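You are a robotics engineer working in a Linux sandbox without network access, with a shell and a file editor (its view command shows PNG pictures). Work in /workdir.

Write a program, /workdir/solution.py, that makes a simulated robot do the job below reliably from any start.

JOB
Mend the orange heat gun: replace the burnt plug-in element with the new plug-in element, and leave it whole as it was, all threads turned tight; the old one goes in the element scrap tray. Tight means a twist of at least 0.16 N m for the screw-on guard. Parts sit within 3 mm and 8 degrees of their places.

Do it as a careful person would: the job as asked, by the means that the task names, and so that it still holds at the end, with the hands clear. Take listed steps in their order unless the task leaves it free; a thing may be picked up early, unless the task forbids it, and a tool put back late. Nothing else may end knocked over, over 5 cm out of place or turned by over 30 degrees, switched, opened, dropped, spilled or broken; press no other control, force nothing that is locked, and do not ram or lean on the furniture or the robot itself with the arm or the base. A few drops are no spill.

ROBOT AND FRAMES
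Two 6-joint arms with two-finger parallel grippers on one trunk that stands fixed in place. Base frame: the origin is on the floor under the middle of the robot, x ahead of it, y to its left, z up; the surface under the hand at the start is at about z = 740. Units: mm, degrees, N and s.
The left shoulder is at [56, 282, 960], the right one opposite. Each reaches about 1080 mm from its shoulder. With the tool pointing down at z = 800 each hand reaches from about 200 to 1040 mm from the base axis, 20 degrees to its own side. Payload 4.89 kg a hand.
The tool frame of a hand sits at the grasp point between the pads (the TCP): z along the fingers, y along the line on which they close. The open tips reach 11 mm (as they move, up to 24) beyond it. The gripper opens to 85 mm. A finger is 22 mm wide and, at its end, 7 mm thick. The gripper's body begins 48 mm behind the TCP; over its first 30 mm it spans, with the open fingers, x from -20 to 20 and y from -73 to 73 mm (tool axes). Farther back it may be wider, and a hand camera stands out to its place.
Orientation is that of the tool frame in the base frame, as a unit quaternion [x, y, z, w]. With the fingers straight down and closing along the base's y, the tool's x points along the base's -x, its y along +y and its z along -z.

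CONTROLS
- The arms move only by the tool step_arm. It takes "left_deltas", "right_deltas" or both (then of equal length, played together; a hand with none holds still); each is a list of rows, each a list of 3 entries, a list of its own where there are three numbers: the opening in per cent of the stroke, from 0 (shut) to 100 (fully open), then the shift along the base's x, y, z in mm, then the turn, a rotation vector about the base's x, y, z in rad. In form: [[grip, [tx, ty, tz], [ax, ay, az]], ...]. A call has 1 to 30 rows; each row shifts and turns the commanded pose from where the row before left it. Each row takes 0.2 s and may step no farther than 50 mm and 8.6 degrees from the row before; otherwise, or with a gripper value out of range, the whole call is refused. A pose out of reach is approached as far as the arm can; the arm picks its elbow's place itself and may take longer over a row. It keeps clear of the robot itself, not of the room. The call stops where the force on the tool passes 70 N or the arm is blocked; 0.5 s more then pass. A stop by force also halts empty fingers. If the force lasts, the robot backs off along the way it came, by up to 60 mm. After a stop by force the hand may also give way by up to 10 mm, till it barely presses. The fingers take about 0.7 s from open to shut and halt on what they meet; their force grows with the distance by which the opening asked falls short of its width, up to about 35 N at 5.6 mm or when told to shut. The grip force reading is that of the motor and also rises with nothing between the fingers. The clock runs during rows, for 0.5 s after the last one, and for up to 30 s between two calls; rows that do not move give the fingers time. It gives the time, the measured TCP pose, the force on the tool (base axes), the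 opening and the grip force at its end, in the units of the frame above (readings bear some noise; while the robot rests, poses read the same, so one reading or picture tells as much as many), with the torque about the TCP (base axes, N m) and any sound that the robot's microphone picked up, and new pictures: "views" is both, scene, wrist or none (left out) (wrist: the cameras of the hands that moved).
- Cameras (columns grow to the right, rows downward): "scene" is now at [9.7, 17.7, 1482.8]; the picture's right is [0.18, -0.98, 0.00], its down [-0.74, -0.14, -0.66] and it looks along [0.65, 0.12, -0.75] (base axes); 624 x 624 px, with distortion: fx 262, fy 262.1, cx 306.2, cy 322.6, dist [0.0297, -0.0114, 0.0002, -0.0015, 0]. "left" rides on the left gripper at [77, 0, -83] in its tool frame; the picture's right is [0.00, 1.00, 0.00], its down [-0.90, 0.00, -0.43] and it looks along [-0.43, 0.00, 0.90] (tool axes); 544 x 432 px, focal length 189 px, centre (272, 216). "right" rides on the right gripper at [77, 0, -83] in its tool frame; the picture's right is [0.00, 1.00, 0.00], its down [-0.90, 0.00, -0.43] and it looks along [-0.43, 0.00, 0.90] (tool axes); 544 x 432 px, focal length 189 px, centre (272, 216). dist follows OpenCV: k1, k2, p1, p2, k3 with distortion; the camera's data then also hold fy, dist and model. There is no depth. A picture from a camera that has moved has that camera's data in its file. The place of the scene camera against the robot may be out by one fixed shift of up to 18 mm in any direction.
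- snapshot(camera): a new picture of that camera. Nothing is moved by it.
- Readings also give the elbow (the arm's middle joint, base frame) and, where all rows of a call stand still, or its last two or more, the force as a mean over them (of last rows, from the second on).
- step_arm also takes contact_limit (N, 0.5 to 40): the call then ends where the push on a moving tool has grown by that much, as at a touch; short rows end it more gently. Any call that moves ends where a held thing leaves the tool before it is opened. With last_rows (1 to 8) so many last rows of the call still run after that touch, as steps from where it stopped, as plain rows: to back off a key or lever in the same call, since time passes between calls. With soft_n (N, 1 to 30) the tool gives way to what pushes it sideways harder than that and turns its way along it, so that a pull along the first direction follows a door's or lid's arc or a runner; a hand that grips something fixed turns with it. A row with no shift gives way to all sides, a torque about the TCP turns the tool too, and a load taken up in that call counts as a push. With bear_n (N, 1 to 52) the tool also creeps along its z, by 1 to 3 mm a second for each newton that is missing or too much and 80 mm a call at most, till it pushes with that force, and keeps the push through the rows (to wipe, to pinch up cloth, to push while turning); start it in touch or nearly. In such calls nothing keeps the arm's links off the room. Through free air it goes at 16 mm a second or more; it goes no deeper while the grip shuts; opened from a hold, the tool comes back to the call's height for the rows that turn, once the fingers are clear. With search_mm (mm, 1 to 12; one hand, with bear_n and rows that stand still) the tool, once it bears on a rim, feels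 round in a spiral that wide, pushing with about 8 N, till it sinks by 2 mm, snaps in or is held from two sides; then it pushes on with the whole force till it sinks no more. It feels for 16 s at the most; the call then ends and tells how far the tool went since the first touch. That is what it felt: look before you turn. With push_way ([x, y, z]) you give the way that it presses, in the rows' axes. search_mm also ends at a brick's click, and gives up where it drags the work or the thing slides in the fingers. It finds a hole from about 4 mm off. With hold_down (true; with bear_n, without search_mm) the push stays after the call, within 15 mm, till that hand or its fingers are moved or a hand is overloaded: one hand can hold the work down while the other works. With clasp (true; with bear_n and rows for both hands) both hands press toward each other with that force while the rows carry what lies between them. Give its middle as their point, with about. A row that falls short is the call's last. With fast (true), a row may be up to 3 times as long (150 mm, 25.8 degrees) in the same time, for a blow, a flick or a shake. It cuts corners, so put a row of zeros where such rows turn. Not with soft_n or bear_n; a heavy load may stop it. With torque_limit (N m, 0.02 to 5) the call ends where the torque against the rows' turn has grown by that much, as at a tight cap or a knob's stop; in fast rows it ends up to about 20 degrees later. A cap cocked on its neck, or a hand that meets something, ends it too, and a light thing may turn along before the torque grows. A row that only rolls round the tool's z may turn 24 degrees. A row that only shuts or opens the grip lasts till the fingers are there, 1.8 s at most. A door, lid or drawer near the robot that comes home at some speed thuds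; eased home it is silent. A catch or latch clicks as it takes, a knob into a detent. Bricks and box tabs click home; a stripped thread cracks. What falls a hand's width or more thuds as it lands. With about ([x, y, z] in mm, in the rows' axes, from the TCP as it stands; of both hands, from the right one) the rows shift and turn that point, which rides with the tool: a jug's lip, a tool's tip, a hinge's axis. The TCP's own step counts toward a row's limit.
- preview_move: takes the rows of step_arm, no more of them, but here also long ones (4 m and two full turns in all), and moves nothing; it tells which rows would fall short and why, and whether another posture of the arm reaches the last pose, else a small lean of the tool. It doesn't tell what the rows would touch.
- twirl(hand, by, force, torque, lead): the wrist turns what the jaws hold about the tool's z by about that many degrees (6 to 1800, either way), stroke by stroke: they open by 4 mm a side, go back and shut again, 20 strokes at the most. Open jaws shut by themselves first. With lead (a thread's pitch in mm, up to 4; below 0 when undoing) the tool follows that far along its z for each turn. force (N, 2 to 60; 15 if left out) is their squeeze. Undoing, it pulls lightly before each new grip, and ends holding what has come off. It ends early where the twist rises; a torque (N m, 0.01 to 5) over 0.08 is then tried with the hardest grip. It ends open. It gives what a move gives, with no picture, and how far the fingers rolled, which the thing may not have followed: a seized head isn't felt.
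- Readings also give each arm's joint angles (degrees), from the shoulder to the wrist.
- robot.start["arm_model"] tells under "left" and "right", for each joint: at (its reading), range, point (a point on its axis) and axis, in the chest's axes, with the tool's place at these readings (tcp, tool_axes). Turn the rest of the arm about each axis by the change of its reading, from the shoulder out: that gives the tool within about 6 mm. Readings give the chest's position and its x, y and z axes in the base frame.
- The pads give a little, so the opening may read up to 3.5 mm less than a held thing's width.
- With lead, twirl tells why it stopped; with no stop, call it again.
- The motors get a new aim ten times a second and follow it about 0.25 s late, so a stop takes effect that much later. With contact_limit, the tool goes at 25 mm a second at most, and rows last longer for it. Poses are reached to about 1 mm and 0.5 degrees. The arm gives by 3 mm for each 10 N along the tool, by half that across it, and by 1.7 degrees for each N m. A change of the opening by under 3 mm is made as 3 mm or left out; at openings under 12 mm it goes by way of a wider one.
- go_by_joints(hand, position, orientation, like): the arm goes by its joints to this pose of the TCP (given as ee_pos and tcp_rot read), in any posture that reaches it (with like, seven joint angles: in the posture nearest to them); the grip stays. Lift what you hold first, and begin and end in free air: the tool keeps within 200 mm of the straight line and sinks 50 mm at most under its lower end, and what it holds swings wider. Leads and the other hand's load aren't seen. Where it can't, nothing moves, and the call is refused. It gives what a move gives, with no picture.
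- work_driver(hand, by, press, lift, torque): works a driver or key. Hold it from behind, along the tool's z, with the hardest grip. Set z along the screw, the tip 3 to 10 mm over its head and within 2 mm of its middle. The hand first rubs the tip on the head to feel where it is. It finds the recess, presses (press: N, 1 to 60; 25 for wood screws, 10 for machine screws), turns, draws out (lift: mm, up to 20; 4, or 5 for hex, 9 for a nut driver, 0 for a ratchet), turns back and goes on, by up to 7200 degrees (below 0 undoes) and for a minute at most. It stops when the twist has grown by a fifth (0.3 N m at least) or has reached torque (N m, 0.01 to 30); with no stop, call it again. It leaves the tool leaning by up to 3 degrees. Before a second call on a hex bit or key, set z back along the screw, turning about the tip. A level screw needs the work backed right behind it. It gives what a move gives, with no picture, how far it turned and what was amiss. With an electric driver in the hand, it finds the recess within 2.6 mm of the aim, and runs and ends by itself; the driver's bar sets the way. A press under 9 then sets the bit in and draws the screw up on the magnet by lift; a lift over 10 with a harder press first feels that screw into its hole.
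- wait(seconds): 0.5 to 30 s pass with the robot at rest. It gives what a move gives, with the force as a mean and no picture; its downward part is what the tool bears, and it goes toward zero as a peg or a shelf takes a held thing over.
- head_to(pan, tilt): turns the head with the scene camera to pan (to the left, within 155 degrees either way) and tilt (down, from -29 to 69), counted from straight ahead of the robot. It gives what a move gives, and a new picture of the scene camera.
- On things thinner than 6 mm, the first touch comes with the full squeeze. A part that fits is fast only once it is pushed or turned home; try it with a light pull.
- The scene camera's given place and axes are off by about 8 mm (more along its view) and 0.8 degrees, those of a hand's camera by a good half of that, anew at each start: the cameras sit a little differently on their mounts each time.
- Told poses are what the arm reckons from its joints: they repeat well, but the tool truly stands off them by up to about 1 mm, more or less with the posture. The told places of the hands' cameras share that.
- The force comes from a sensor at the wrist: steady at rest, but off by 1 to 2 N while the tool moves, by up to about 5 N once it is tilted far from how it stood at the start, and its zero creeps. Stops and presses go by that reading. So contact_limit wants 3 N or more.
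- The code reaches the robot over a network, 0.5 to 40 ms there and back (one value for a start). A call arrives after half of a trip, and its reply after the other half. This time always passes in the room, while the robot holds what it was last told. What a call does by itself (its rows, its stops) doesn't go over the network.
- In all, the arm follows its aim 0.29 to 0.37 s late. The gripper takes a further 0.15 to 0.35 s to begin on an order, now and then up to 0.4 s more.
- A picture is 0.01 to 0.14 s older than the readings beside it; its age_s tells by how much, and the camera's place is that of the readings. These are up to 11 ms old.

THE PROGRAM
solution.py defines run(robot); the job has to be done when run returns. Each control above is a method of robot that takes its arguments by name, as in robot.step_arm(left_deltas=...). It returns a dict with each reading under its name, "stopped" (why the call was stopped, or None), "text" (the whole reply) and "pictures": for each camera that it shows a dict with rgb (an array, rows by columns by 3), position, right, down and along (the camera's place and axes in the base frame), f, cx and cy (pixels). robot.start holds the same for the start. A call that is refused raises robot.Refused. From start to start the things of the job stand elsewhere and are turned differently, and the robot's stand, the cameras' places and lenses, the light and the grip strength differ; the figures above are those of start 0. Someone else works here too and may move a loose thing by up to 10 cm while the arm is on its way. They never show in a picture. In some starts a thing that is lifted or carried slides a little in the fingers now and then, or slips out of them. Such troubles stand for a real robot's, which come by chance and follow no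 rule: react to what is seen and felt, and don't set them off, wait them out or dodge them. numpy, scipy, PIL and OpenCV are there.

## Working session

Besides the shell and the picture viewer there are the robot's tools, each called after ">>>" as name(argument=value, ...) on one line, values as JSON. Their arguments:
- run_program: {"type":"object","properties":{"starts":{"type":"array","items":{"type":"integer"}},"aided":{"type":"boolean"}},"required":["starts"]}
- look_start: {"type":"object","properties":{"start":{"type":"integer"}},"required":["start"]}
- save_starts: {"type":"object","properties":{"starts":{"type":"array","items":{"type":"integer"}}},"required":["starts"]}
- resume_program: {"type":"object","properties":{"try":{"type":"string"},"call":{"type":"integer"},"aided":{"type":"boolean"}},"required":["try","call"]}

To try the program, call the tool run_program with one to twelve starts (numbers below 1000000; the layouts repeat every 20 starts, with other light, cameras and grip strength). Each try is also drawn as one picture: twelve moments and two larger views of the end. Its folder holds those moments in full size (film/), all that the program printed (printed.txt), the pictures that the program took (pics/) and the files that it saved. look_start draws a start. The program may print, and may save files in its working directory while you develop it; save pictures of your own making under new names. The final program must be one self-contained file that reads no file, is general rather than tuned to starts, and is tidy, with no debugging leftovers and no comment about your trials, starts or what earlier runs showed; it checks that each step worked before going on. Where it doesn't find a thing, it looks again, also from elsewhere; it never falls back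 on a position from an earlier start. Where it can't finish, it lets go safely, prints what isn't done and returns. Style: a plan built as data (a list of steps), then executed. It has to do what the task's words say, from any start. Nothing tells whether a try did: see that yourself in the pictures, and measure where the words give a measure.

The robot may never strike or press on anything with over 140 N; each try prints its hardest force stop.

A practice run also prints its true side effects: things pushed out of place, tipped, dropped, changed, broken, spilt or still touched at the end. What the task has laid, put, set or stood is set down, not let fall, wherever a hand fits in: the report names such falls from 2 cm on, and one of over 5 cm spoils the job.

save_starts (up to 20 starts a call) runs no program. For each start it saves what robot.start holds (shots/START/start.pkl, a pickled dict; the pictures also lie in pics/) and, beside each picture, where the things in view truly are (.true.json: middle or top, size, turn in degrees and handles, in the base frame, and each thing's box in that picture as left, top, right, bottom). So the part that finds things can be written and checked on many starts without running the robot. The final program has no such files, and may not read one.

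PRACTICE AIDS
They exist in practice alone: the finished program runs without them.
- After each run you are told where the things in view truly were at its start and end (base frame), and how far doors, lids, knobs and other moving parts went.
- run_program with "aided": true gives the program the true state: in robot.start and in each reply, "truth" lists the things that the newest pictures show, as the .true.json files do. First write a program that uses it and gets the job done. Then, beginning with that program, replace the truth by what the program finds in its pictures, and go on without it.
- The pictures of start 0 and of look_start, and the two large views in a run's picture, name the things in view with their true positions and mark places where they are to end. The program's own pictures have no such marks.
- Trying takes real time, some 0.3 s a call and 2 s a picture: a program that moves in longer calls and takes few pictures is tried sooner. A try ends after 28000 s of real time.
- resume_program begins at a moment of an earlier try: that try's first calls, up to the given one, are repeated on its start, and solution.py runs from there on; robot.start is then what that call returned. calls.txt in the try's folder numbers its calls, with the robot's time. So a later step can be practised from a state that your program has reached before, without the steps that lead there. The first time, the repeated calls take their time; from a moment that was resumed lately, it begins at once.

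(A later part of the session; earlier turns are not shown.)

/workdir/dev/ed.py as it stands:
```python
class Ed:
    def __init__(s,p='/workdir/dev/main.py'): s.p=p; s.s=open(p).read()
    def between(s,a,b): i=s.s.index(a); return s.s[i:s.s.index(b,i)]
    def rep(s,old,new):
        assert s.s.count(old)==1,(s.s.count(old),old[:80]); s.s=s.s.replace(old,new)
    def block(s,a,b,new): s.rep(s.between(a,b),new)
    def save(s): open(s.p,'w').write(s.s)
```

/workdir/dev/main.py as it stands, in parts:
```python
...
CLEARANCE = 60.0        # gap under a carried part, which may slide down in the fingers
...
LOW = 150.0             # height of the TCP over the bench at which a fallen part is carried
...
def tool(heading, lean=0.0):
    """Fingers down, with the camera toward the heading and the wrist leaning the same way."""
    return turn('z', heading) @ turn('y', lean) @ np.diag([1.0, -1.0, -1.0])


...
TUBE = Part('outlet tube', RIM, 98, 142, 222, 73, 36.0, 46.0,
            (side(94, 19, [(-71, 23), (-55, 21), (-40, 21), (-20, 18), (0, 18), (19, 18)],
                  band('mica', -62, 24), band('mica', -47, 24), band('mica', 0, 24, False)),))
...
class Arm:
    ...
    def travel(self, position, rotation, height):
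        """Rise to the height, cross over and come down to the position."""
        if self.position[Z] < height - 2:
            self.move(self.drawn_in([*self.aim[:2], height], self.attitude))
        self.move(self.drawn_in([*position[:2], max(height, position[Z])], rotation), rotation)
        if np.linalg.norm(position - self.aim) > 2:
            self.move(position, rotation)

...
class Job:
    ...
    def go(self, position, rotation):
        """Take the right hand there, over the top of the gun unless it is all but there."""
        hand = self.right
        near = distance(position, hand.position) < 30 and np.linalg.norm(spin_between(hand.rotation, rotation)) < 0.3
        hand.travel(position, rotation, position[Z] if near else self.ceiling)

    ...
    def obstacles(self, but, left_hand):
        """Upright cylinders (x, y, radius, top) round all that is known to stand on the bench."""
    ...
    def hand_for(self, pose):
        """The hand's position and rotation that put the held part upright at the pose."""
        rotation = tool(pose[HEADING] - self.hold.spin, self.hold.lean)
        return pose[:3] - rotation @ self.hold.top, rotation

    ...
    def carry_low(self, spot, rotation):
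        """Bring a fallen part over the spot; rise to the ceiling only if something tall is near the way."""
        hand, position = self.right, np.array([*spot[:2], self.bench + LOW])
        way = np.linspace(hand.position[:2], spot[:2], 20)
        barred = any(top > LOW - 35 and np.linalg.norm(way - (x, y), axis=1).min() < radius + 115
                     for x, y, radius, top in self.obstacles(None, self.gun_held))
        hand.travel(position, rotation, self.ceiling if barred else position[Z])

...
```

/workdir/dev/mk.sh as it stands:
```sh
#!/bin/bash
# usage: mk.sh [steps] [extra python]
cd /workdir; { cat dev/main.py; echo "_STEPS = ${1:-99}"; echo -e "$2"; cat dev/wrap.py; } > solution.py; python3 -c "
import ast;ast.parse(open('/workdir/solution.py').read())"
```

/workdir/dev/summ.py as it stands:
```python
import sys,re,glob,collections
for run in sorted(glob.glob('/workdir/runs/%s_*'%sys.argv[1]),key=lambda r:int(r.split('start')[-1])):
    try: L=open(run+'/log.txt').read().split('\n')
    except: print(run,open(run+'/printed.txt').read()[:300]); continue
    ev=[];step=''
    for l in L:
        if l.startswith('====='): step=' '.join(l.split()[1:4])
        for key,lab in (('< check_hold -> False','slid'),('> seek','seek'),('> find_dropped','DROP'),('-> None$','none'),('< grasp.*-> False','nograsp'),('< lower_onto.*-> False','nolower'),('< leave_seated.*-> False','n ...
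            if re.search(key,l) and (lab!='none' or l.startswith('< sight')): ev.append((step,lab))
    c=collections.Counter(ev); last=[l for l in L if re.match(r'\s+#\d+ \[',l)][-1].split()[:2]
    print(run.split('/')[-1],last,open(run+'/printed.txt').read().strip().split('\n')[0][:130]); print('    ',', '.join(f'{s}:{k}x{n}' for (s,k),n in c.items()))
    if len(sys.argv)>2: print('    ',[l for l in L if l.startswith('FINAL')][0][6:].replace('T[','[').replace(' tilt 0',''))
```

View /workdir/runs/065_start126/film.png

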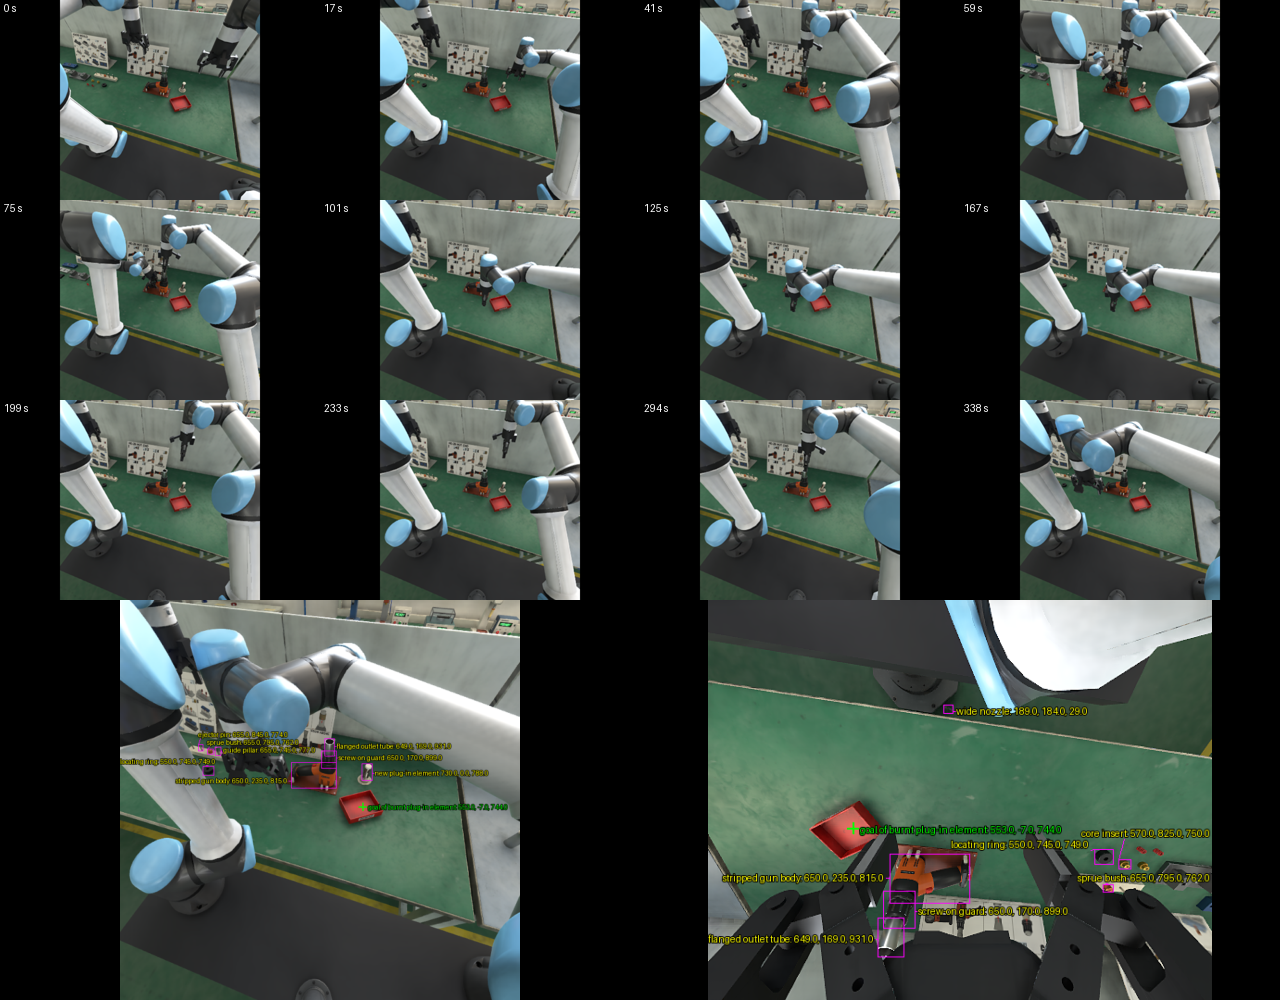

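```bash
cd /workdir; for s in 8 9 4; do echo "== $s"; grep -E "look_down_on|> stand_up|> lay_down|left the tool|TEST|< take_fallen|< sight (bore|gfoot|rim)|FINAL" runs/066_start$s/log.txt | sed -n '/TEST/,$p' | grep -v None | cut -c1-170 | awk 'NR<=14 || /FINAL/'; done
```

```text
== 8
TEST DROP guard [-208.42 -267.17  345.58]
< look_down_on guard -> (0.68 [ 230.52 -119.28 740. 320. 0. ]) T[guard [336, -438, 28] top 68 yaw 103 tilt 97]
< look_down_on guard -> (0.67 [242.24 133.08 740. 8. 0. ]) T[guard [336, -438, 28] top 68 yaw 103 tilt 97]
< look_down_on guard -> (0.74 [232.13 -63.85 740. 320. 0. ]) T[guard [336, -438, 28] top 68 yaw 103 tilt 97]
< look_down_on guard -> (0.74 [232.8 250.58 740. 40. 0. ]) T[guard [336, -438, 28] top 68 yaw 103 tilt 97]
< look_down_on guard -> (0.71 [231.58 80.09 740. 40. 0. ]) T[guard [336, -438, 28] top 68 yaw 103 tilt 97]
< look_down_on guard -> (0.62 [ 477.62 -103.57 740. 160. 0. ]) T[guard [336, -438, 28] top 68 yaw 103 tilt 97]
< look_down_on guard -> (-1.00 [693.58 350.48 741.22 60. 0. ]) T[guard [336, -438, 28] top 68 yaw 103 tilt 97]
< look_down_on guard -> (-1.00 [644.58 497.48 741.22 280. 0. ]) T[guard [336, -438, 28] top 68 yaw 103 tilt 97]
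< look_down_on guard -> (0.40 [810.1 190.98 740. 264. 0. ]) T[guard [336, -438, 28] top 68 yaw 103 tilt 97]
< look_down_on guard -> (0.68 [ 225.13 -150.29 740. 312. 0. ]) T[guard [336, -438, 28] top 68 yaw 103 tilt 97]
< look_down_on guard -> (0.64 [247.7 70.19 740. 16. 0. ]) T[guard [336, -438, 28] top 68 yaw 103 tilt 97]
< look_down_on guard -> (0.71 [232.39 -88.63 740. 320. 0. ]) T[guard [336, -438, 28] top 68 yaw 103 tilt 97]
< look_down_on guard -> (0.24 [514.47 221.58 740. 208. 0. ]) T[guard [336, -438, 28] top 68 yaw 103 tilt 97]
FINAL T[nozzle [456, 40, 769] top 798 yaw -90 tilt 0] T[guard [336, -438, 28] top 68 yaw 103 tilt 97] T[tube [650, 170, 931] top 980 yaw -91 tilt 0] T[sleeve [650, 170, 9
== 9
TEST DROP guard [-157.12   10.2   153.45]
< look_down_on guard -> (0.71 [226.45 124.47 740. 48. 0. ]) T[guard [411, -181, 29] top 69 yaw -119 tilt 98]
< look_down_on guard -> (-1.00 [270.16 383.47 740.85 320. 0. ]) T[guard [411, -181, 29] top 69 yaw -119 tilt 98]
< look_down_on guard -> (-1.00 [676.16 439.47 740.85 260. 0. ]) T[guard [411, -181, 29] top 69 yaw -119 tilt 98]
< look_down_on guard -> (0.74 [234.05 194.82 740. 40. 0. ]) T[guard [411, -181, 29] top 69 yaw -119 tilt 98]
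< look_down_on guard -> (0.71 [233.66 -94.15 740. 320. 0. ]) T[guard [411, -181, 29] top 69 yaw -119 tilt 98]
< look_down_on guard -> (0.71 [233.68 -36.69 740. 320. 0. ]) T[guard [411, -181, 29] top 69 yaw -119 tilt 98]
< look_down_on guard -> (0.68 [232.66 150.26 740. 40. 0. ]) T[guard [411, -181, 29] top 69 yaw -119 tilt 98]
< look_down_on guard -> (-1.00 [641.16 453.47 740.85 260. 0. ]) T[guard [411, -181, 29] top 69 yaw -119 tilt 98]
< look_down_on guard -> (0.74 [235.87 143.69 740. 40. 0. ]) T[guard [411, -181, 29] top 69 yaw -119 tilt 98]
< look_down_on guard -> (0.61 [609.17 305.82 740. 104. 0. ]) T[guard [411, -181, 29] top 69 yaw -119 tilt 98]
< look_down_on guard -> (0.71 [ 233.71 -162.03 740. 320. 0. ]) T[guard [411, -181, 29] top 69 yaw -119 tilt 98]
< look_down_on guard -> (0.71 [237.8 -68.1 740. 328. 0. ]) T[guard [411, -181, 29] top 69 yaw -119 tilt 98]
< look_down_on guard -> (0.74 [ 234.65 -122.75 740. 320. 0. ]) T[guard [411, -181, 29] top 69 yaw -119 tilt 98]
FINAL T[nozzle [445, 6, 769] top 798 yaw -91 tilt 0] T[guard [411, -181, 29] top 69 yaw -119 tilt 98] T[tube [651, 120, 931] top 980 yaw -90 tilt 0] T[sleeve [651, 120, 9
== 4
TEST DROP outlet tube [-157.54   20.58  193.31]
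< sight rim -> [373.43 5.59 840.59 -82.87 0. ] support 0.52
< look_down_on outlet tube -> (1.00 [389.34 61.35 740. 32. 0. ]) T[tube [370, 50, 762] top 797 yaw -50 tilt 92]
> stand_up outlet tube [389.34 61.35 740. 32. 0. ]
< take_fallen outlet tube -> 212.00 T[tube [370, 48, 885] top 920 yaw -57 tilt 92]
< look_down_on outlet tube -> (1.00 [ 389.37 -286.99 740. 272. 0. ]) T[tube [389, -262, 762] top 797 yaw -179 tilt 92]
< take_fallen outlet tube -> 272.00 T[tube [390, -267, 884] top 920 yaw -177 tilt 92]
< sight rim -> [ 387.79 -272.59 840.59 -82.87 0. ] support 0.98
< sight rim -> [ 387.75 -272.37 840.59 -82.87 0. ] support 1.00
< sight rim -> [ 387.78 -272.24 840.59 -82.87 0. ] support 1.00
< sight rim -> [ 387.71 -272.4 840.59 -82.87 0. ] support 0.98
< sight rim -> [ 387.45 -272.45 840.59 -82.87 0. ] support 0.98
< sight rim -> [ 387.47 -272.52 840.59 -82.87 0. ] support 0.98
< sight rim -> [ 387.29 -272.56 840.59 -82.87 0. ] support 0.98
FINAL T[nozzle [390, -36, 769] top 798 yaw -90 tilt 0] T[guard [445, -160, 767] top 795 yaw -90 tilt 0] T[tube [388, -271, 790] top 839 yaw 34 tilt 180] T[sleeve [554, -7
```

```bash
cd /workdir; cp dev/main.py dev/main_v15.py; python3 - <<'E'
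import sys; sys.path.insert(0,'dev')
from ed import Ed
e=Ed()
e.rep('''    def carry_to(self, pose, over=0.0):
        """Bring the held part over the pose, clear of what stands that much higher than its foot."""
        position, rotation = self.hand_for(pose)
        position[Z] = min(position[Z] + over + CLEARANCE, self.ceiling)
        self.go(position, rotation)
''','''    def carry(self, position, rotation, level):
        """Take a load there at the level, so that it cannot fall far; rise only where something tall is near."""
        hand = self.right
        way = np.linspace((*hand.aim[:2], level), (*position[:2], level), 20)
        near = np.any([np.linalg.norm(way[:, :2] - (x, y), axis=1) < radius + HAND_ROOM
                       for x, y, radius, top in self.obstacles(None, self.gun_held) if top > TALL], axis=0)
        heights = np.where(near[:-1] | near[1:], self.ceiling, level)
        for leg in np.flatnonzero(np.diff(heights)):
            hand.travel(way[leg + 1], rotation, heights[leg])
        hand.travel(position, rotation, heights[-1])

    def carry_to(self, pose, over=0.0):
        """Bring the held part over the pose, clear of what stands that much higher than its foot."""
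        position, rotation = self.hand_for(pose)
        position[Z] = min(position[Z] + over + CLEARANCE, self.ceiling)
        self.carry(position, rotation, self.bench + TUBE.height + CLEARANCE + self.hold.part.grip)
''')
e.rep('''    def carry_low(self, spot, rotation):
        """Bring a fallen part over the spot; rise to the ceiling only if something tall is near the way."""
        hand, position = self.right, np.array([*spot[:2], self.bench + LOW])
        way = np.linspace(hand.position[:2], spot[:2], 20)
        barred = any(top > LOW - 35 and np.linalg.norm(way - (x, y), axis=1).min() < radius + 115
                     for x, y, radius, top in self.obstacles(None, self.gun_held))
        hand.travel(position, rotation, self.ceiling if barred else position[Z])
''','''    def carry_fallen(self, spot, rotation):
        self.carry(np.array([*spot[:2], self.bench + LOW]), rotation, self.bench + LOW)
''')
e.rep("self.carry_low(spot, tool(90))","self.carry_fallen(spot, tool(90))")
e.rep("self.carry_low(spot, tool(heading","self.carry_fallen(spot, tool(heading")
e.rep('''GOOD_MATCH = 0.8 ''','''TALL = 115.0            # a load is not carried over what stands higher, other than at the ceiling
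HAND_ROOM = 115.0       # what the hand needs beside its TCP, whichever way it is turned
GOOD_MATCH = 0.8 ''')
e.save()
E
grep -n "carry_low" dev/*.py | grep -v main_v | grep -v solution_log; sed -n 17,34p dev/main.py; bash dev/mk.sh
```

```text
BENCH = 740.0           # height of the work surface
STROKE = 85.0           # widest opening of the jaws
HOVER = 38.0            # height of the TCP over a thing while it is measured
CLEARANCE = 60.0        # gap under a carried part, which may slide down in the fingers
FINGERTIPS = 24.0       # how far they reach beyond the TCP
LOWEST = 27.0           # least height of the TCP over the bench at which the fingers can shut
LOW = 150.0             # height of the TCP over the bench at which a fallen part is carried
TALL = 115.0            # a load is not carried over what stands higher, other than at the ceiling
HAND_ROOM = 115.0       # what the hand needs beside its TCP, whichever way it is turned
GOOD_MATCH = 0.8        # score at which a lying part is taken for found
FAIR_MATCH = 0.68       # score that will do where there is no better find
GUARD_PITCH = 2.0
GUARD_TURNS = 3.0
GUARD_TORQUE = 0.3      # N m, well over the 0.16 that counts as tight
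UP = np.array([0.0, 0.0, 1.0])
X, Y, Z, HEADING, TILT = range(5)
```

>>> run_program(starts=[127,128,129,130,131,132,133,134,135,137,138,139])

```text
start 127: the program ran to its end; ended at 674 s after 395 calls; force stops 0; side effects: none; picture: runs/068_start127/film.png
truly, at the start (base frame, mm): flanged outlet tube middle [600.0, 70.0, 931.0], turned -90.0 degrees; new plug-in element middle [680.0, -100.0, 788.0], turned -90.0 degrees; screw-on guard middle [600.0, 70.0, 899.0], turned -90.0 degrees; wide nozzle middle [600.0, 70.0, 991.0], turned -90.0 degrees; element scrap tray top [563.0, -222.0, 744.0], turned -67.0 degrees; stripped gun body middle [600.0, 135.0, 815.0], turned -90.0 degrees; element scrap tray middle [563.0, -222.0, 757.0], turned -67.0 degrees
truly, at the end (base frame, mm): flanged outlet tube middle [599.0, 70.0, 931.0], turned -90.0 degrees; new plug-in element middle [599.0, 70.0, 917.0], turned -91.0 degrees; screw-on guard middle [599.0, 70.0, 899.0], turned -95.0 degrees; wide nozzle middle [599.0, 70.0, 991.0], turned -94.0 degrees; burnt plug-in element middle [565.0, -222.0, 789.0], turned -92.0 degrees; element scrap tray top [563.0, -222.0, 744.0], turned -67.0 degrees; stripped gun body middle [599.0, 135.0, 815.0], turned -90.0 degrees; hot end leaflet middle [881.0, 285.0, 873.0], turned -91.0 degrees; element scrap tray middle [563.0, -222.0, 757.0], turned -67.0 degrees; guide pillar middle [605.0, 595.0, 777.0], turned -90.0 degrees
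The heat gun is mended.

start 128: the program ran to its end; ended at 650 s after 388 calls; force stops 0; side effects: none; picture: runs/068_start128/film.png
truly, at the start (base frame, mm): flanged outlet tube middle [650.0, 170.0, 931.0], turned -90.0 degrees; new plug-in element middle [730.0, 0.0, 788.0], turned -90.0 degrees; screw-on guard middle [650.0, 170.0, 899.0], turned -90.0 degrees; wide nozzle middle [650.0, 170.0, 991.0], turned -90.0 degrees; element scrap tray top [573.0, -167.0, 744.0], turned -83.0 degrees
truly, at the end (base frame, mm): flanged outlet tube middle [650.0, 170.0, 931.0], turned -90.0 degrees; new plug-in element middle [650.0, 170.0, 917.0], turned -90.0 degrees; screw-on guard middle [650.0, 170.0, 900.0], turned -90.0 degrees; wide nozzle middle [650.0, 170.0, 991.0], turned -91.0 degrees; burnt plug-in element middle [572.0, -170.0, 789.0], turned -90.0 degrees; element scrap tray top [573.0, -167.0, 744.0], turned -83.0 degrees; stripped gun body middle [650.0, 235.0, 815.0], turned -90.0 degrees; hot end leaflet middle [864.0, 316.0, 873.0], turned -70.0 degrees; element scrap tray middle [573.0, -167.0, 757.0], turned -83.0 degrees; guide pillar middle [655.0, 695.0, 777.0], turned -90.0 degrees
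The heat gun is mended.

start 129: the program ran to its end; ended at 672 s after 408 calls; force stops 0; side effects: none; picture: runs/068_start129/film.png
truly, at the start (base frame, mm): flanged outlet tube middle [650.0, 120.0, 931.0], turned -90.0 degrees; new plug-in element middle [730.0, -50.0, 788.0], turned -90.0 degrees; screw-on guard middle [650.0, 120.0, 899.0], turned -90.0 degrees; wide nozzle middle [650.0, 120.0, 991.0], turned -90.0 degrees; element scrap tray top [558.0, -156.0, 744.0], turned -61.0 degrees; stripped gun body middle [650.0, 185.0, 815.0], turned -90.0 degrees
truly, at the end (base frame, mm): flanged outlet tube middle [651.0, 120.0, 931.0], turned -90.0 degrees; new plug-in element middle [651.0, 121.0, 917.0], turned -90.0 degrees; screw-on guard middle [651.0, 121.0, 899.0], turned -92.0 degrees; wide nozzle middle [651.0, 120.0, 991.0], turned -91.0 degrees; burnt plug-in element middle [557.0, -156.0, 789.0], turned -90.0 degrees; element scrap tray top [558.0, -156.0, 744.0], turned -61.0 degrees; stripped gun body middle [651.0, 186.0, 815.0], turned -90.0 degrees; hot end leaflet middle [883.0, 320.0, 873.0], turned -80.0 degrees; element scrap tray middle [558.0, -156.0, 757.0], turned -61.0 degrees; guide pillar middle [655.0, 645.0, 777.0], turned -90.0 degrees
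Looking for the guard on the bench.
The heat gun is mended.

start 130: the program ran to its end; ended at 725 s after 438 calls; force stops 0; side effects: none; picture: runs/068_start130/film.png
truly, at the start (base frame, mm): flanged outlet tube middle [650.0, 70.0, 931.0], turned -90.0 degrees; new plug-in element middle [730.0, -100.0, 788.0], turned -90.0 degrees; screw-on guard middle [650.0, 70.0, 899.0], turned -90.0 degrees; wide nozzle middle [650.0, 70.0, 991.0], turned -90.0 degrees; element scrap tray top [634.0, -241.0, 744.0], turned -117.0 degrees; element scrap tray middle [634.0, -241.0, 757.0], turned -117.0 degrees
truly, at the end (base frame, mm): flanged outlet tube middle [649.0, 70.0, 931.0], turned -93.0 degrees; new plug-in element middle [649.0, 70.0, 917.0], turned -93.0 degrees; screw-on guard middle [649.0, 70.0, 899.0], turned -95.0 degrees; wide nozzle middle [649.0, 70.0, 991.0], turned -92.0 degrees; burnt plug-in element middle [633.0, -243.0, 789.0], turned -93.0 degrees; element scrap tray top [634.0, -241.0, 744.0], turned -117.0 degrees; stripped gun body middle [649.0, 135.0, 815.0], turned -90.0 degrees; hot end leaflet middle [845.0, 410.0, 873.0], turned -80.0 degrees; element scrap tray middle [634.0, -241.0, 757.0], turned -117.0 degrees; guide pillar middle [655.0, 595.0, 777.0], turned -90.0 degrees
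Putting the new element down to grip it afresh.
The heat gun is mended.

start 131: the program ran to its end; ended at 649 s after 392 calls; force stops 0; side effects: none; picture: runs/068_start131/film.png
truly, at the start (base frame, mm): flanged outlet tube middle [600.0, 120.0, 931.0], turned -90.0 degrees; new plug-in element middle [680.0, -50.0, 788.0], turned -90.0 degrees; screw-on guard middle [600.0, 120.0, 899.0], turned -90.0 degrees; wide nozzle middle [600.0, 120.0, 991.0], turned -90.0 degrees; element scrap tray top [480.0, -143.0, 744.0], turned -96.0 degrees; stripped gun body middle [600.0, 185.0, 815.0], turned -90.0 degrees; hot end leaflet middle [831.0, 323.0, 873.0], turned -84.0 degrees
truly, at the end (base frame, mm): flanged outlet tube middle [599.0, 120.0, 931.0], turned -91.0 degrees; screw-on guard middle [599.0, 120.0, 899.0], turned -93.0 degrees; wide nozzle middle [599.0, 120.0, 991.0], turned -91.0 degrees; burnt plug-in element middle [480.0, -143.0, 789.0], turned -90.0 degrees; element scrap tray top [480.0, -143.0, 744.0], turned -96.0 degrees; stripped gun body middle [600.0, 185.0, 815.0], turned -90.0 degrees; hot end leaflet middle [831.0, 323.0, 873.0], turned -84.0 degrees; element scrap tray middle [480.0, -143.0, 757.0], turned -96.0 degrees; guide pillar middle [605.0, 645.0, 777.0], turned -90.0 degrees
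The heat gun is mended.

start 132: the program ran to its end; ended at 659 s after 385 calls; force stops 0; side effects: none; picture: runs/068_start132/film.png
truly, at the start (base frame, mm): flanged outlet tube middle [650.0, 70.0, 931.0], turned -90.0 degrees; new plug-in element middle [730.0, -100.0, 788.0], turned -90.0 degrees; screw-on guard middle [650.0, 70.0, 899.0], turned -90.0 degrees; wide nozzle middle [650.0, 70.0, 991.0], turned -90.0 degrees; element scrap tray top [604.0, -249.0, 744.0], turned -80.0 degrees; stripped gun body middle [650.0, 135.0, 815.0], turned -90.0 degrees
truly, at the end (base frame, mm): flanged outlet tube middle [649.0, 69.0, 931.0], turned -90.0 degrees; new plug-in element middle [650.0, 70.0, 917.0], turned -90.0 degrees; screw-on guard middle [650.0, 70.0, 899.0], turned -95.0 degrees; wide nozzle middle [649.0, 69.0, 991.0], turned -91.0 degrees; burnt plug-in element middle [605.0, -249.0, 789.0], turned -90.0 degrees; element scrap tray top [604.0, -249.0, 744.0], turned -80.0 degrees; stripped gun body middle [650.0, 135.0, 815.0], turned -90.0 degrees; hot end leaflet middle [889.0, 389.0, 873.0], turned -100.0 degrees; element scrap tray middle [604.0, -249.0, 757.0], turned -80.0 degrees; guide pillar middle [655.0, 595.0, 777.0], turned -90.0 degrees
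The heat gun is mended.

start 133: the program ran to its end; ended at 648 s after 391 calls; force stops 0; side effects: none; picture: runs/068_start133/film.png
truly, at the start (base frame, mm): flanged outlet tube middle [600.0, 220.0, 931.0], turned -90.0 degrees; new plug-in element middle [680.0, 50.0, 788.0], turned -90.0 degrees; screw-on guard middle [600.0, 220.0, 899.0], turned -90.0 degrees; wide nozzle middle [600.0, 220.0, 991.0], turned -90.0 degrees; element scrap tray top [470.0, -87.0, 744.0], turned -122.0 degrees; stripped gun body middle [600.0, 285.0, 815.0], turned -90.0 degrees; hot end leaflet middle [818.0, 388.0, 873.0], turned -91.0 degrees
truly, at the end (base frame, mm): flanged outlet tube middle [600.0, 219.0, 931.0], turned -90.0 degrees; new plug-in element middle [601.0, 220.0, 917.0], turned -90.0 degrees; screw-on guard middle [601.0, 220.0, 900.0], turned -91.0 degrees; wide nozzle middle [600.0, 219.0, 991.0], turned -91.0 degrees; burnt plug-in element middle [470.0, -88.0, 789.0], turned -90.0 degrees; element scrap tray top [470.0, -87.0, 744.0], turned -122.0 degrees; stripped gun body middle [601.0, 285.0, 815.0], turned -90.0 degrees; hot end leaflet middle [818.0, 388.0, 873.0], turned -91.0 degrees; element scrap tray middle [470.0, -87.0, 757.0], turned -122.0 degrees; guide pillar middle [605.0, 745.0, 777.0], turned -90.0 degrees
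The heat gun is mended.

start 134: the program ran to its end; ended at 654 s after 379 calls; force stops 0; side effects: none; picture: runs/068_start134/film.png
truly, at the start (base frame, mm): flanged outlet tube middle [600.0, 70.0, 931.0], turned -90.0 degrees; new plug-in element middle [680.0, -100.0, 788.0], turned -90.0 degrees; screw-on guard middle [600.0, 70.0, 899.0], turned -90.0 degrees; wide nozzle middle [600.0, 70.0, 991.0], turned -90.0 degrees; element scrap tray top [462.0, -228.0, 744.0], turned -121.0 degrees; element scrap tray middle [462.0, -228.0, 757.0], turned -121.0 degrees; stripped gun body middle [600.0, 135.0, 815.0], turned -90.0 degrees
truly, at the end (base frame, mm): flanged outlet tube middle [600.0, 69.0, 931.0], turned -90.0 degrees; new plug-in element middle [601.0, 70.0, 917.0], turned -91.0 degrees; screw-on guard middle [601.0, 70.0, 899.0], turned -92.0 degrees; wide nozzle middle [600.0, 69.0, 991.0], turned -91.0 degrees; burnt plug-in element middle [460.0, -228.0, 789.0], turned -90.0 degrees; element scrap tray top [462.0, -228.0, 744.0], turned -121.0 degrees; stripped gun body middle [601.0, 135.0, 815.0], turned -90.0 degrees; hot end leaflet middle [819.0, 380.0, 873.0], turned -99.0 degrees; element scrap tray middle [462.0, -228.0, 757.0], turned -121.0 degrees; guide pillar middle [605.0, 595.0, 777.0], turned -90.0 degrees
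The heat gun is mended.

start 135: the program ran to its end; ended at 776 s after 475 calls; force stops 0; side effects: none; picture: runs/068_start135/film.png
truly, at the start (base frame, mm): flanged outlet tube middle [650.0, 70.0, 931.0], turned -90.0 degrees; new plug-in element middle [730.0, -100.0, 788.0], turned -90.0 degrees; screw-on guard middle [650.0, 70.0, 899.0], turned -90.0 degrees; wide nozzle middle [650.0, 70.0, 991.0], turned -90.0 degrees; element scrap tray top [518.0, -130.0, 744.0], turned -116.0 degrees
truly, at the end (base frame, mm): flanged outlet tube middle [651.0, 70.0, 931.0], turned -94.0 degrees; new plug-in element middle [651.0, 70.0, 917.0], turned -93.0 degrees; screw-on guard middle [651.0, 70.0, 899.0], turned -92.0 degrees; wide nozzle middle [651.0, 70.0, 991.0], turned -92.0 degrees; burnt plug-in element middle [517.0, -131.0, 789.0], turned -93.0 degrees; element scrap tray top [518.0, -130.0, 744.0], turned -116.0 degrees; stripped gun body middle [651.0, 135.0, 815.0], turned -90.0 degrees; hot end leaflet middle [816.0, 375.0, 873.0], turned -86.0 degrees; element scrap tray middle [518.0, -130.0, 757.0], turned -116.0 degrees; guide pillar middle [655.0, 595.0, 777.0], turned -90.0 degrees
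Putting the new element down to grip it afresh.
Putting the new element down to grip it afresh.
Looking for the nozzle on the bench.
The heat gun is mended.

start 137: the program ran to its end; ended at 624 s after 385 calls; force stops 0; side effects: none; picture: runs/068_start137/film.png
truly, at the start (base frame, mm): flanged outlet tube middle [650.0, 70.0, 931.0], turned -90.0 degrees; new plug-in element middle [730.0, -100.0, 788.0], turned -90.0 degrees; screw-on guard middle [650.0, 70.0, 899.0], turned -90.0 degrees; wide nozzle middle [650.0, 70.0, 991.0], turned -90.0 degrees; element scrap tray top [617.0, -122.0, 744.0], turned -72.0 degrees
truly, at the end (base frame, mm): flanged outlet tube middle [649.0, 70.0, 931.0], turned -86.0 degrees; new plug-in element middle [650.0, 70.0, 917.0], turned -90.0 degrees; screw-on guard middle [650.0, 70.0, 899.0], turned -91.0 degrees; wide nozzle middle [649.0, 70.0, 991.0], turned -91.0 degrees; burnt plug-in element middle [618.0, -122.0, 789.0], turned -90.0 degrees; element scrap tray top [617.0, -122.0, 744.0], turned -72.0 degrees; stripped gun body middle [650.0, 135.0, 815.0], turned -90.0 degrees; hot end leaflet middle [818.0, 411.0, 873.0], turned -85.0 degrees; element scrap tray middle [617.0, -122.0, 757.0], turned -72.0 degrees; guide pillar middle [655.0, 595.0, 777.0], turned -90.0 degrees
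The heat gun is mended.

start 138: the program ran to its end; ended at 426 s after 789 calls; force stops 0; side effects: none; picture: runs/068_start138/film.png
truly, at the start (base frame, mm): flanged outlet tube middle [650.0, 120.0, 931.0], turned -90.0 degrees; new plug-in element middle [730.0, -50.0, 788.0], turned -90.0 degrees; screw-on guard middle [650.0, 120.0, 899.0], turned -90.0 degrees; wide nozzle middle [650.0, 120.0, 991.0], turned -90.0 degrees; element scrap tray top [573.0, -171.0, 744.0], turned -77.0 degrees
truly, at the end (base frame, mm): flanged outlet tube middle [651.0, 120.0, 931.0], turned -90.0 degrees; new plug-in element middle [730.0, -50.0, 788.0], turned -90.0 degrees; screw-on guard middle [651.0, 120.0, 899.0], turned -90.0 degrees; wide nozzle middle [640.0, 117.0, 1002.0], turned -91.0 degrees; element scrap tray top [573.0, -171.0, 744.0], turned -77.0 degrees; guide pillar middle [655.0, 645.0, 777.0], turned -90.0 degrees; element scrap tray middle [573.0, -171.0, 757.0], turned -77.0 degrees; guide pillar middle [655.0, 695.0, 777.0], turned -90.0 degrees; locating ring middle [550.0, 695.0, 749.0], turned -90.0 degrees; stripped gun body middle [651.0, 185.0, 815.0], turned -90.0 degrees; sprue bush middle [655.0, 745.0, 762.0], turned -90.0 degrees; core insert middle [570.0, 775.0, 750.0], turned -90.0 degrees
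The nozzle has slipped out of the fingers.
Looking for the nozzle on the bench.
Could not pull the nozzle off: the nozzle is not to be seen.
Not done: pull the nozzle off; unscrew the guard; lift the tube and its sleeve off; pull the burnt element out and scrap it; plug the new element in; put the tube and its sleeve back; screw the guard on tight; push the nozzle on; let go of the gun; check the gun; take the hands away.

start 139: the program ran to its end; ended at 685 s after 440 calls; force stops 0; side effects: none; picture: runs/068_start139/film.png
truly, at the start (base frame, mm): flanged outlet tube middle [600.0, 120.0, 931.0], turned -90.0 degrees; new plug-in element middle [680.0, -50.0, 788.0], turned -90.0 degrees; screw-on guard middle [600.0, 120.0, 899.0], turned -90.0 degrees; wide nozzle middle [600.0, 120.0, 991.0], turned -90.0 degrees; element scrap tray top [600.0, -211.0, 744.0], turned -95.0 degrees
truly, at the end (base frame, mm): flanged outlet tube middle [599.0, 120.0, 931.0], turned -90.0 degrees; new plug-in element middle [599.0, 120.0, 917.0], turned -91.0 degrees; screw-on guard middle [599.0, 120.0, 900.0], turned -90.0 degrees; wide nozzle middle [599.0, 120.0, 991.0], turned -90.0 degrees; burnt plug-in element middle [600.0, -210.0, 789.0], turned -90.0 degrees; element scrap tray top [600.0, -211.0, 744.0], turned -95.0 degrees; stripped gun body middle [599.0, 185.0, 815.0], turned -90.0 degrees; hot end leaflet middle [797.0, 280.0, 873.0], turned -91.0 degrees; guide pillar middle [605.0, 645.0, 777.0], turned -90.0 degrees; element scrap tray middle [600.0, -211.0, 757.0], turned -95.0 degrees
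The outlet tube has slipped out of the fingers.
Looking for the outlet tube on the bench.
The heat gun is mended.
```

```bash
cd /workdir; python3 dev/summ.py 068 | cut -c1-200; grep -n -B16 -A32 "left the tool" runs/068_start138/log.txt | cut -c1-220
```

```text
068_start127 ['#395', '[674]'] The heat gun is mended.
     measure the gun:nonex1, measure the gun:seekx1
068_start128 ['#388', '[650]'] The heat gun is mended.
     
068_start129 ['#408', '[672]'] Looking for the guard on the bench.
     screw the guard:nonex1, screw the guard:seekx1
068_start130 ['#438', '[725]'] Putting the new element down to grip it afresh.
     plug the new:slidx1
068_start131 ['#392', '[649]'] The heat gun is mended.
     
068_start132 ['#385', '[659]'] The heat gun is mended.
     
068_start133 ['#391', '[648]'] The heat gun is mended.
     
068_start134 ['#379', '[654]'] The heat gun is mended.
     
068_start135 ['#475', '[776]'] Putting the new element down to grip it afresh.
     push the nozzle:nonex1, push the nozzle:seekx1
068_start137 ['#385', '[624]'] The heat gun is mended.
     
068_start138 ['#789', '[426]'] The nozzle has slipped out of the fingers.
     pull the nozzle:DROPx1, pull the nozzle:nonex22, pull the nozzle:seekx4, pull the nozzle:REACHx1
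068_start139 ['#440', '[685]'] The outlet tube has slipped out of the fingers.
     put the tube:thudx1, put the tube:DROPx1, put the tube:seekx1
72-  #50 snapshot
73-< fit_in_hand view -> [ 652.74 121.13 1022.71 -82.09 0.17]  expected [ 651.91 120.41 1022.71 -82.32 0.17] support 0.79
74-< grasp nozzle -> True 
75-  #51 [68] r wait p=[651.8 120.6 989.4] h=-82.5 z=[-0.2 0.2] j7=-64.9 f=[0.0 0.0 0.9] w=40.5 
76-  #52 [69] l step_ p=[650.6 190.6 817.1] h=89.7 z=[0.1 -28.8] j7=-93.3 f=[-6.4 0.9 8.4] w=49.2 
77-  #53 [70] r step_ p=[652.2 120.5 989.7] h=-82.3 z=[-0.2 0.2] j7=-65.0 f=[-0.1 0.1 -3.9] w=40.5 e=[-0.1 0.0 -1.7][0.1 0.1 0.1] L=[650.8 190.6 817.2] [-5.8 0.8 8.8] 
78-  #54 [71] r step_ p=[652.0 120.6 989.7] h=-82.3 z=[-0.1 0.2] j7=-65.0 f=[-0.3 0.0 -11.1] w=40.5 e=[-0.3 0.1 -4.2][0.2 0.1 0.1] L=[650.7 190.6 817.1] [-4.8 0.7 13.0] 
79-  #55 [72] r step_ p=[651.8 121.2 990.1] h=-82.3 z=[-0.1 0.2] j7=-64.9 f=[0.3 1.8 -19.2] w=40.5 e=[-0.5 0.7 -6.3][0.2 0.1 0.1] L=[650.7 190.7 817.3] [-6.6 1.2 18.6] 
80-  #56 [73] r step_ p=[652.6 120.8 998.2] h=-82.5 z=[0.1 0.2] j7=-65.0 f=[-1.7 -0.7 -6.4] w=40.5 e=[0.3 0.3 -0.7][0.2 -0.1 -0.1] L=[650.7 190.6 817.0] [-5.9 0.7 20.3] 
81-  #57 [74] r step_ p=[651.9 120.6 1004.5] h=-82.5 z=[-0.0 0.2] j7=-64.9 f=[-0.3 -0.1 -0.2] w=40.5 e=[-0.4 0.1 3.1][0.1 -0.0 -0.1] L=[650.6 190.6 816.9] [-6.7 0.5 20.4] ## heard: pop
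82-  #58 [76] r step_ p=[652.0 120.5 1006.7] h=-82.5 z=[-0.2 0.2] j7=-65.0 f=[0.3 -0.8 0.0] w=40.5 e=[-0.3 0.0 2.8][0.1 0.1 -0.1] L=[650.6 190.6 816.9] [-6.8 1.2 21.9] 
83-  #59 [77] r step_ p=[651.8 120.4 1008.0] h=-82.3 z=[-0.2 0.2] j7=-65.0 f=[0.5 -0.3 -0.2] w=40.5 e=[-0.5 -0.1 1.6][0.1 0.1 0.1] L=[650.6 190.6 816.8] [-7.1 1.1 20.8] 
84-  #60 [78] r step_ p=[651.6 120.2 1010.4] h=-82.5 z=[-0.2 0.2] j7=-65.0 f=[0.4 -0.4 -0.3] w=40.5 e=[-0.7 -0.3 1.5][0.1 0.1 -0.1] L=[650.6 190.6 816.8] [-6.7 0.9 20.7] 
85-  #61 [79] l step_ p=[650.8 190.6 817.1] h=89.7 z=[-0.1 -29.1] j7=-93.4 f=[-3.6 1.8 1.0] w=49.2 
86-< free_spot nozzle -> [470.98 -29.49 800.16 -82.72 0. ] 
87-> set_down [470.98 -29.49 800.16 -82.72 0. ]
88:  #63 [81] r step_ p=[651.8 120.6 1085.9] h=-82.5 z=[-0.0 0.2] j7=-64.9 f=[-0.1 -0.3 0.1] w=0.0 ## stopped in row 4 (right hand): the held thing left the tool; the commanded pose is now the measured one
89-> find_dropped nozzle
90-  #64 [83] r step_ p=[651.7 120.7 1086.0] h=-82.3 z=[-0.0 0.3] j7=-64.9 f=[-0.6 -0.2 0.4] w=84.9 e=[-0.1 0.1 0.1][0.2 0.0 0.2] 
91-  #69 [84] r step_ p=[652.6 120.8 1086.1] h=-82.3 z=[-0.0 0.2] j7=-65.0 f=[-0.3 0.0 0.1] w=84.9 e=[0.2 0.3 -0.1][0.2 0.0 0.4] 
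92-  #70 snapshot
93-< sight slot -> None
94-  #71 snapshot
95-< sight slot -> None
96-  #72 snapshot
97-< sight slot -> None
98-< is_on_gun nozzle -> False 
99-  #73 [86] l step_ p=[650.6 190.6 817.0] h=89.5 z=[0.1 -28.9] j7=-93.4 f=[-0.2 0.7 0.3] w=72.0 
100-  #74 [88] l step_ p=[649.9 267.0 947.0] h=89.5 z=[0.1 -28.9] j7=-102.0 f=[0.2 0.4 0.3] w=72.0 
101-  #75 [91] l step_ p=[572.1 580.5 1152.8] h=90.2 z=[0.3 -0.2] j7=-121.9 f=[0.0 -0.4 -0.6] w=72.0 
102-> retrieve nozzle [ 651.8 120.6 1085.9]
103-> seek slot [651.8 120.6 800.16 -82.72 0. ] 150 ([731.34 -49.34 835.16] [731.34 -49.34 810.16] [731.34 -49.34 785.16] [652.39 120.47 832.16] [652.39 120.47 857.16] [652.39 120.47 882.16] [652.39 120.47 907.16] [652.3
104-  #80 [92] r step_ p=[651.6 120.5 1086.3] h=-82.8 z=[-0.1 0.2] j7=-64.4 f=[0.0 -0.1 -0.4] w=84.9 e=[-0.2 -0.1 0.1][0.2 0.1 -0.1] 
105-  #81 snapshot
106-< sight slot -> None
107-  #86 [100] r step_ p=[591.7 70.7 1086.1] h=-82.8 z=[0.1 -0.1] j7=-65.1 f=[-0.3 0.1 -0.3] w=84.9 e=[-0.1 0.1 -0.1][-0.1 -0.1 -0.1] 
108-  #87 snapshot
109-< sight slot -> None
110-  #92 [108] r step_ p=[591.7 169.9 1086.0] h=-82.8 z=[-0.1 -0.2] j7=-58.9 f=[0.3 -0.5 0.1] w=84.9 e=[-0.1 -0.7 -0.2][-0.2 0.1 -0.1] 
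111-  #93 snapshot
112-< sight slot -> None
113-  #98 [118] r step_ p=[652.4 30.0 1086.2] h=-82.8 z=[-0.2 -0.0] j7=-70.4 f=[-0.6 -0.5 -0.2] w=84.9 e=[0.6 -0.6 0.0][-0.0 0.2 -0.1] 
114-  #99 [120] r step_ p=[651.9 30.6 930.3] h=-82.7 z=[-0.2 -0.0] j7=-70.4 f=[-0.2 0.3 0.0] w=84.9 e=[0.1 0.0 0.1][-0.0 0.2 0.0] 
115-  #100 snapshot
116-< sight slot -> None
117-  #105 [128] r step_ p=[651.9 30.7 1086.6] h=-82.8 z=[-0.2 -0.0] j7=-70.3 f=[-0.1 -0.4 -0.5] w=84.9 e=[0.1 0.1 0.4][-0.0 0.1 -0.1] 
118-  #107 [130] r step_ p=[541.5 120.3 1086.4] h=-82.7 z=[-0.2 -0.0] j7=-59.6 f=[0.0 -0.5 0.3] w=84.9 e=[-0.3 -0.3 0.2][-0.0 0.2 0.0] 
119-  #108 snapshot
120-< sight slot -> None
```

View /workdir/runs/068_start138/film.png

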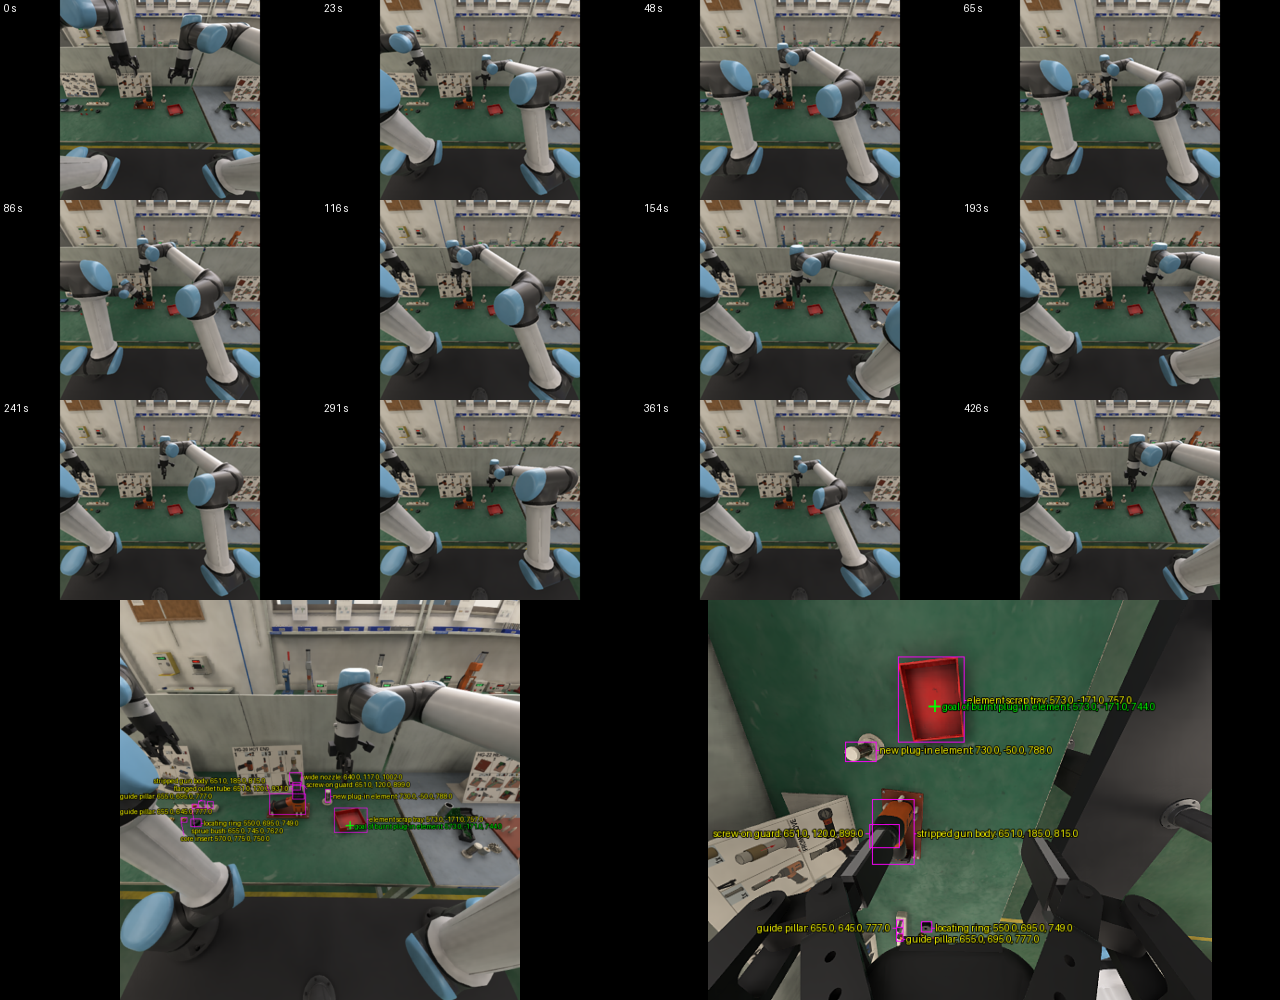

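```bash
cd /workdir; python3 - <<'E'
import cv2,numpy as np
r='runs/068_start138/'
ims=[cv2.imread(r+'v%03d.png'%n) for n in (70,87,93,108)]
ims=[cv2.resize(i[60:380,110:430],None,fx=2,fy=2,interpolation=cv2.INTER_CUBIC) for i in ims]
cv2.imwrite('pics/cocked138.png',np.vstack([np.hstack(ims[:2]),np.hstack(ims[2:])]))
E
grep -n -A6 "lower_onto new" runs/068_start135/log.txt | cut -c1-200 | head -70
```

```text
354:> lower_onto new element [651.26 68.71 962.31 -82.38 0. ]
355-  #291 [471] r step_* p=[651.8 69.2 972.5] h=-82.5 z=[0.0 -0.2] j7=-68.1 f=[-0.5 -0.1 -0.7] w=28.4 e=[0.7 0.6 0.2][-0.1 -0.0 -0.1] 
356-  #292 [472] r step_ p=[651.8 69.2 972.6] h=-82.5 z=[0.0 -0.2] j7=-68.1 f=[-0.6 -0.3 -0.8] w=28.4 e=[0.8 0.7 0.3][-0.2 -0.0 -0.1] 
357-  #293 [474] r step_ p=[650.8 68.3 972.5] h=-82.5 z=[0.1 0.4] j7=-68.2 f=[-0.2 0.0 -0.9] w=28.4 e=[-0.2 -0.2 0.2][0.4 -0.1 -0.1] 
358-  #294 [475] r step_* p=[651.1 68.3 956.0] h=-82.5 z=[0.1 0.4] j7=-68.2 f=[-0.7 0.4 1.0] w=28.4 ## stopped in row 1 (right hand): TOUCH
359:< lower_onto new element -> True 
360-  #295 [476] r step_ p=[651.1 68.3 956.0] h=-82.5 z=[0.1 0.4] j7=-68.2 f=[-0.4 0.2 3.9] w=28.4 e=[0.0 0.0 2.0][-0.0 0.0 -0.0] 
361-  #296 [478] r step_ p=[651.2 68.4 955.9] h=-82.5 z=[0.1 0.4] j7=-68.2 f=[-1.4 -0.4 8.1] w=28.4 e=[0.1 0.1 3.9][-0.0 0.0 -0.0] 
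362-  #297 [479] r step_ p=[651.2 68.5 955.8] h=-82.5 z=[0.1 0.4] j7=-68.2 f=[-1.9 -0.9 12.4] w=28.4 e=[0.1 0.2 5.8][-0.0 0.0 -0.0] 
363-  #298 [480] r step_ p=[651.2 68.6 955.8] h=-82.5 z=[0.1 0.4] j7=-68.2 f=[-2.4 -1.9 17.0] w=28.4 e=[0.1 0.3 7.8][-0.0 0.0 -0.0] 
364-  #299 [481] r step_ p=[651.2 68.7 955.7] h=-82.5 z=[0.1 0.4] j7=-68.2 f=[-2.5 -1.0 19.0] w=28.4 e=[0.1 0.4 9.7][-0.0 0.0 -0.0] 
365-  #300 [482] r step_ p=[651.2 68.9 954.8] h=-82.5 z=[0.1 0.2] j7=-68.2 f=[-1.9 -0.1 21.0] w=28.4 e=[0.1 0.6 10.8][-0.2 -0.0 -0.0] ## heard: snap
```

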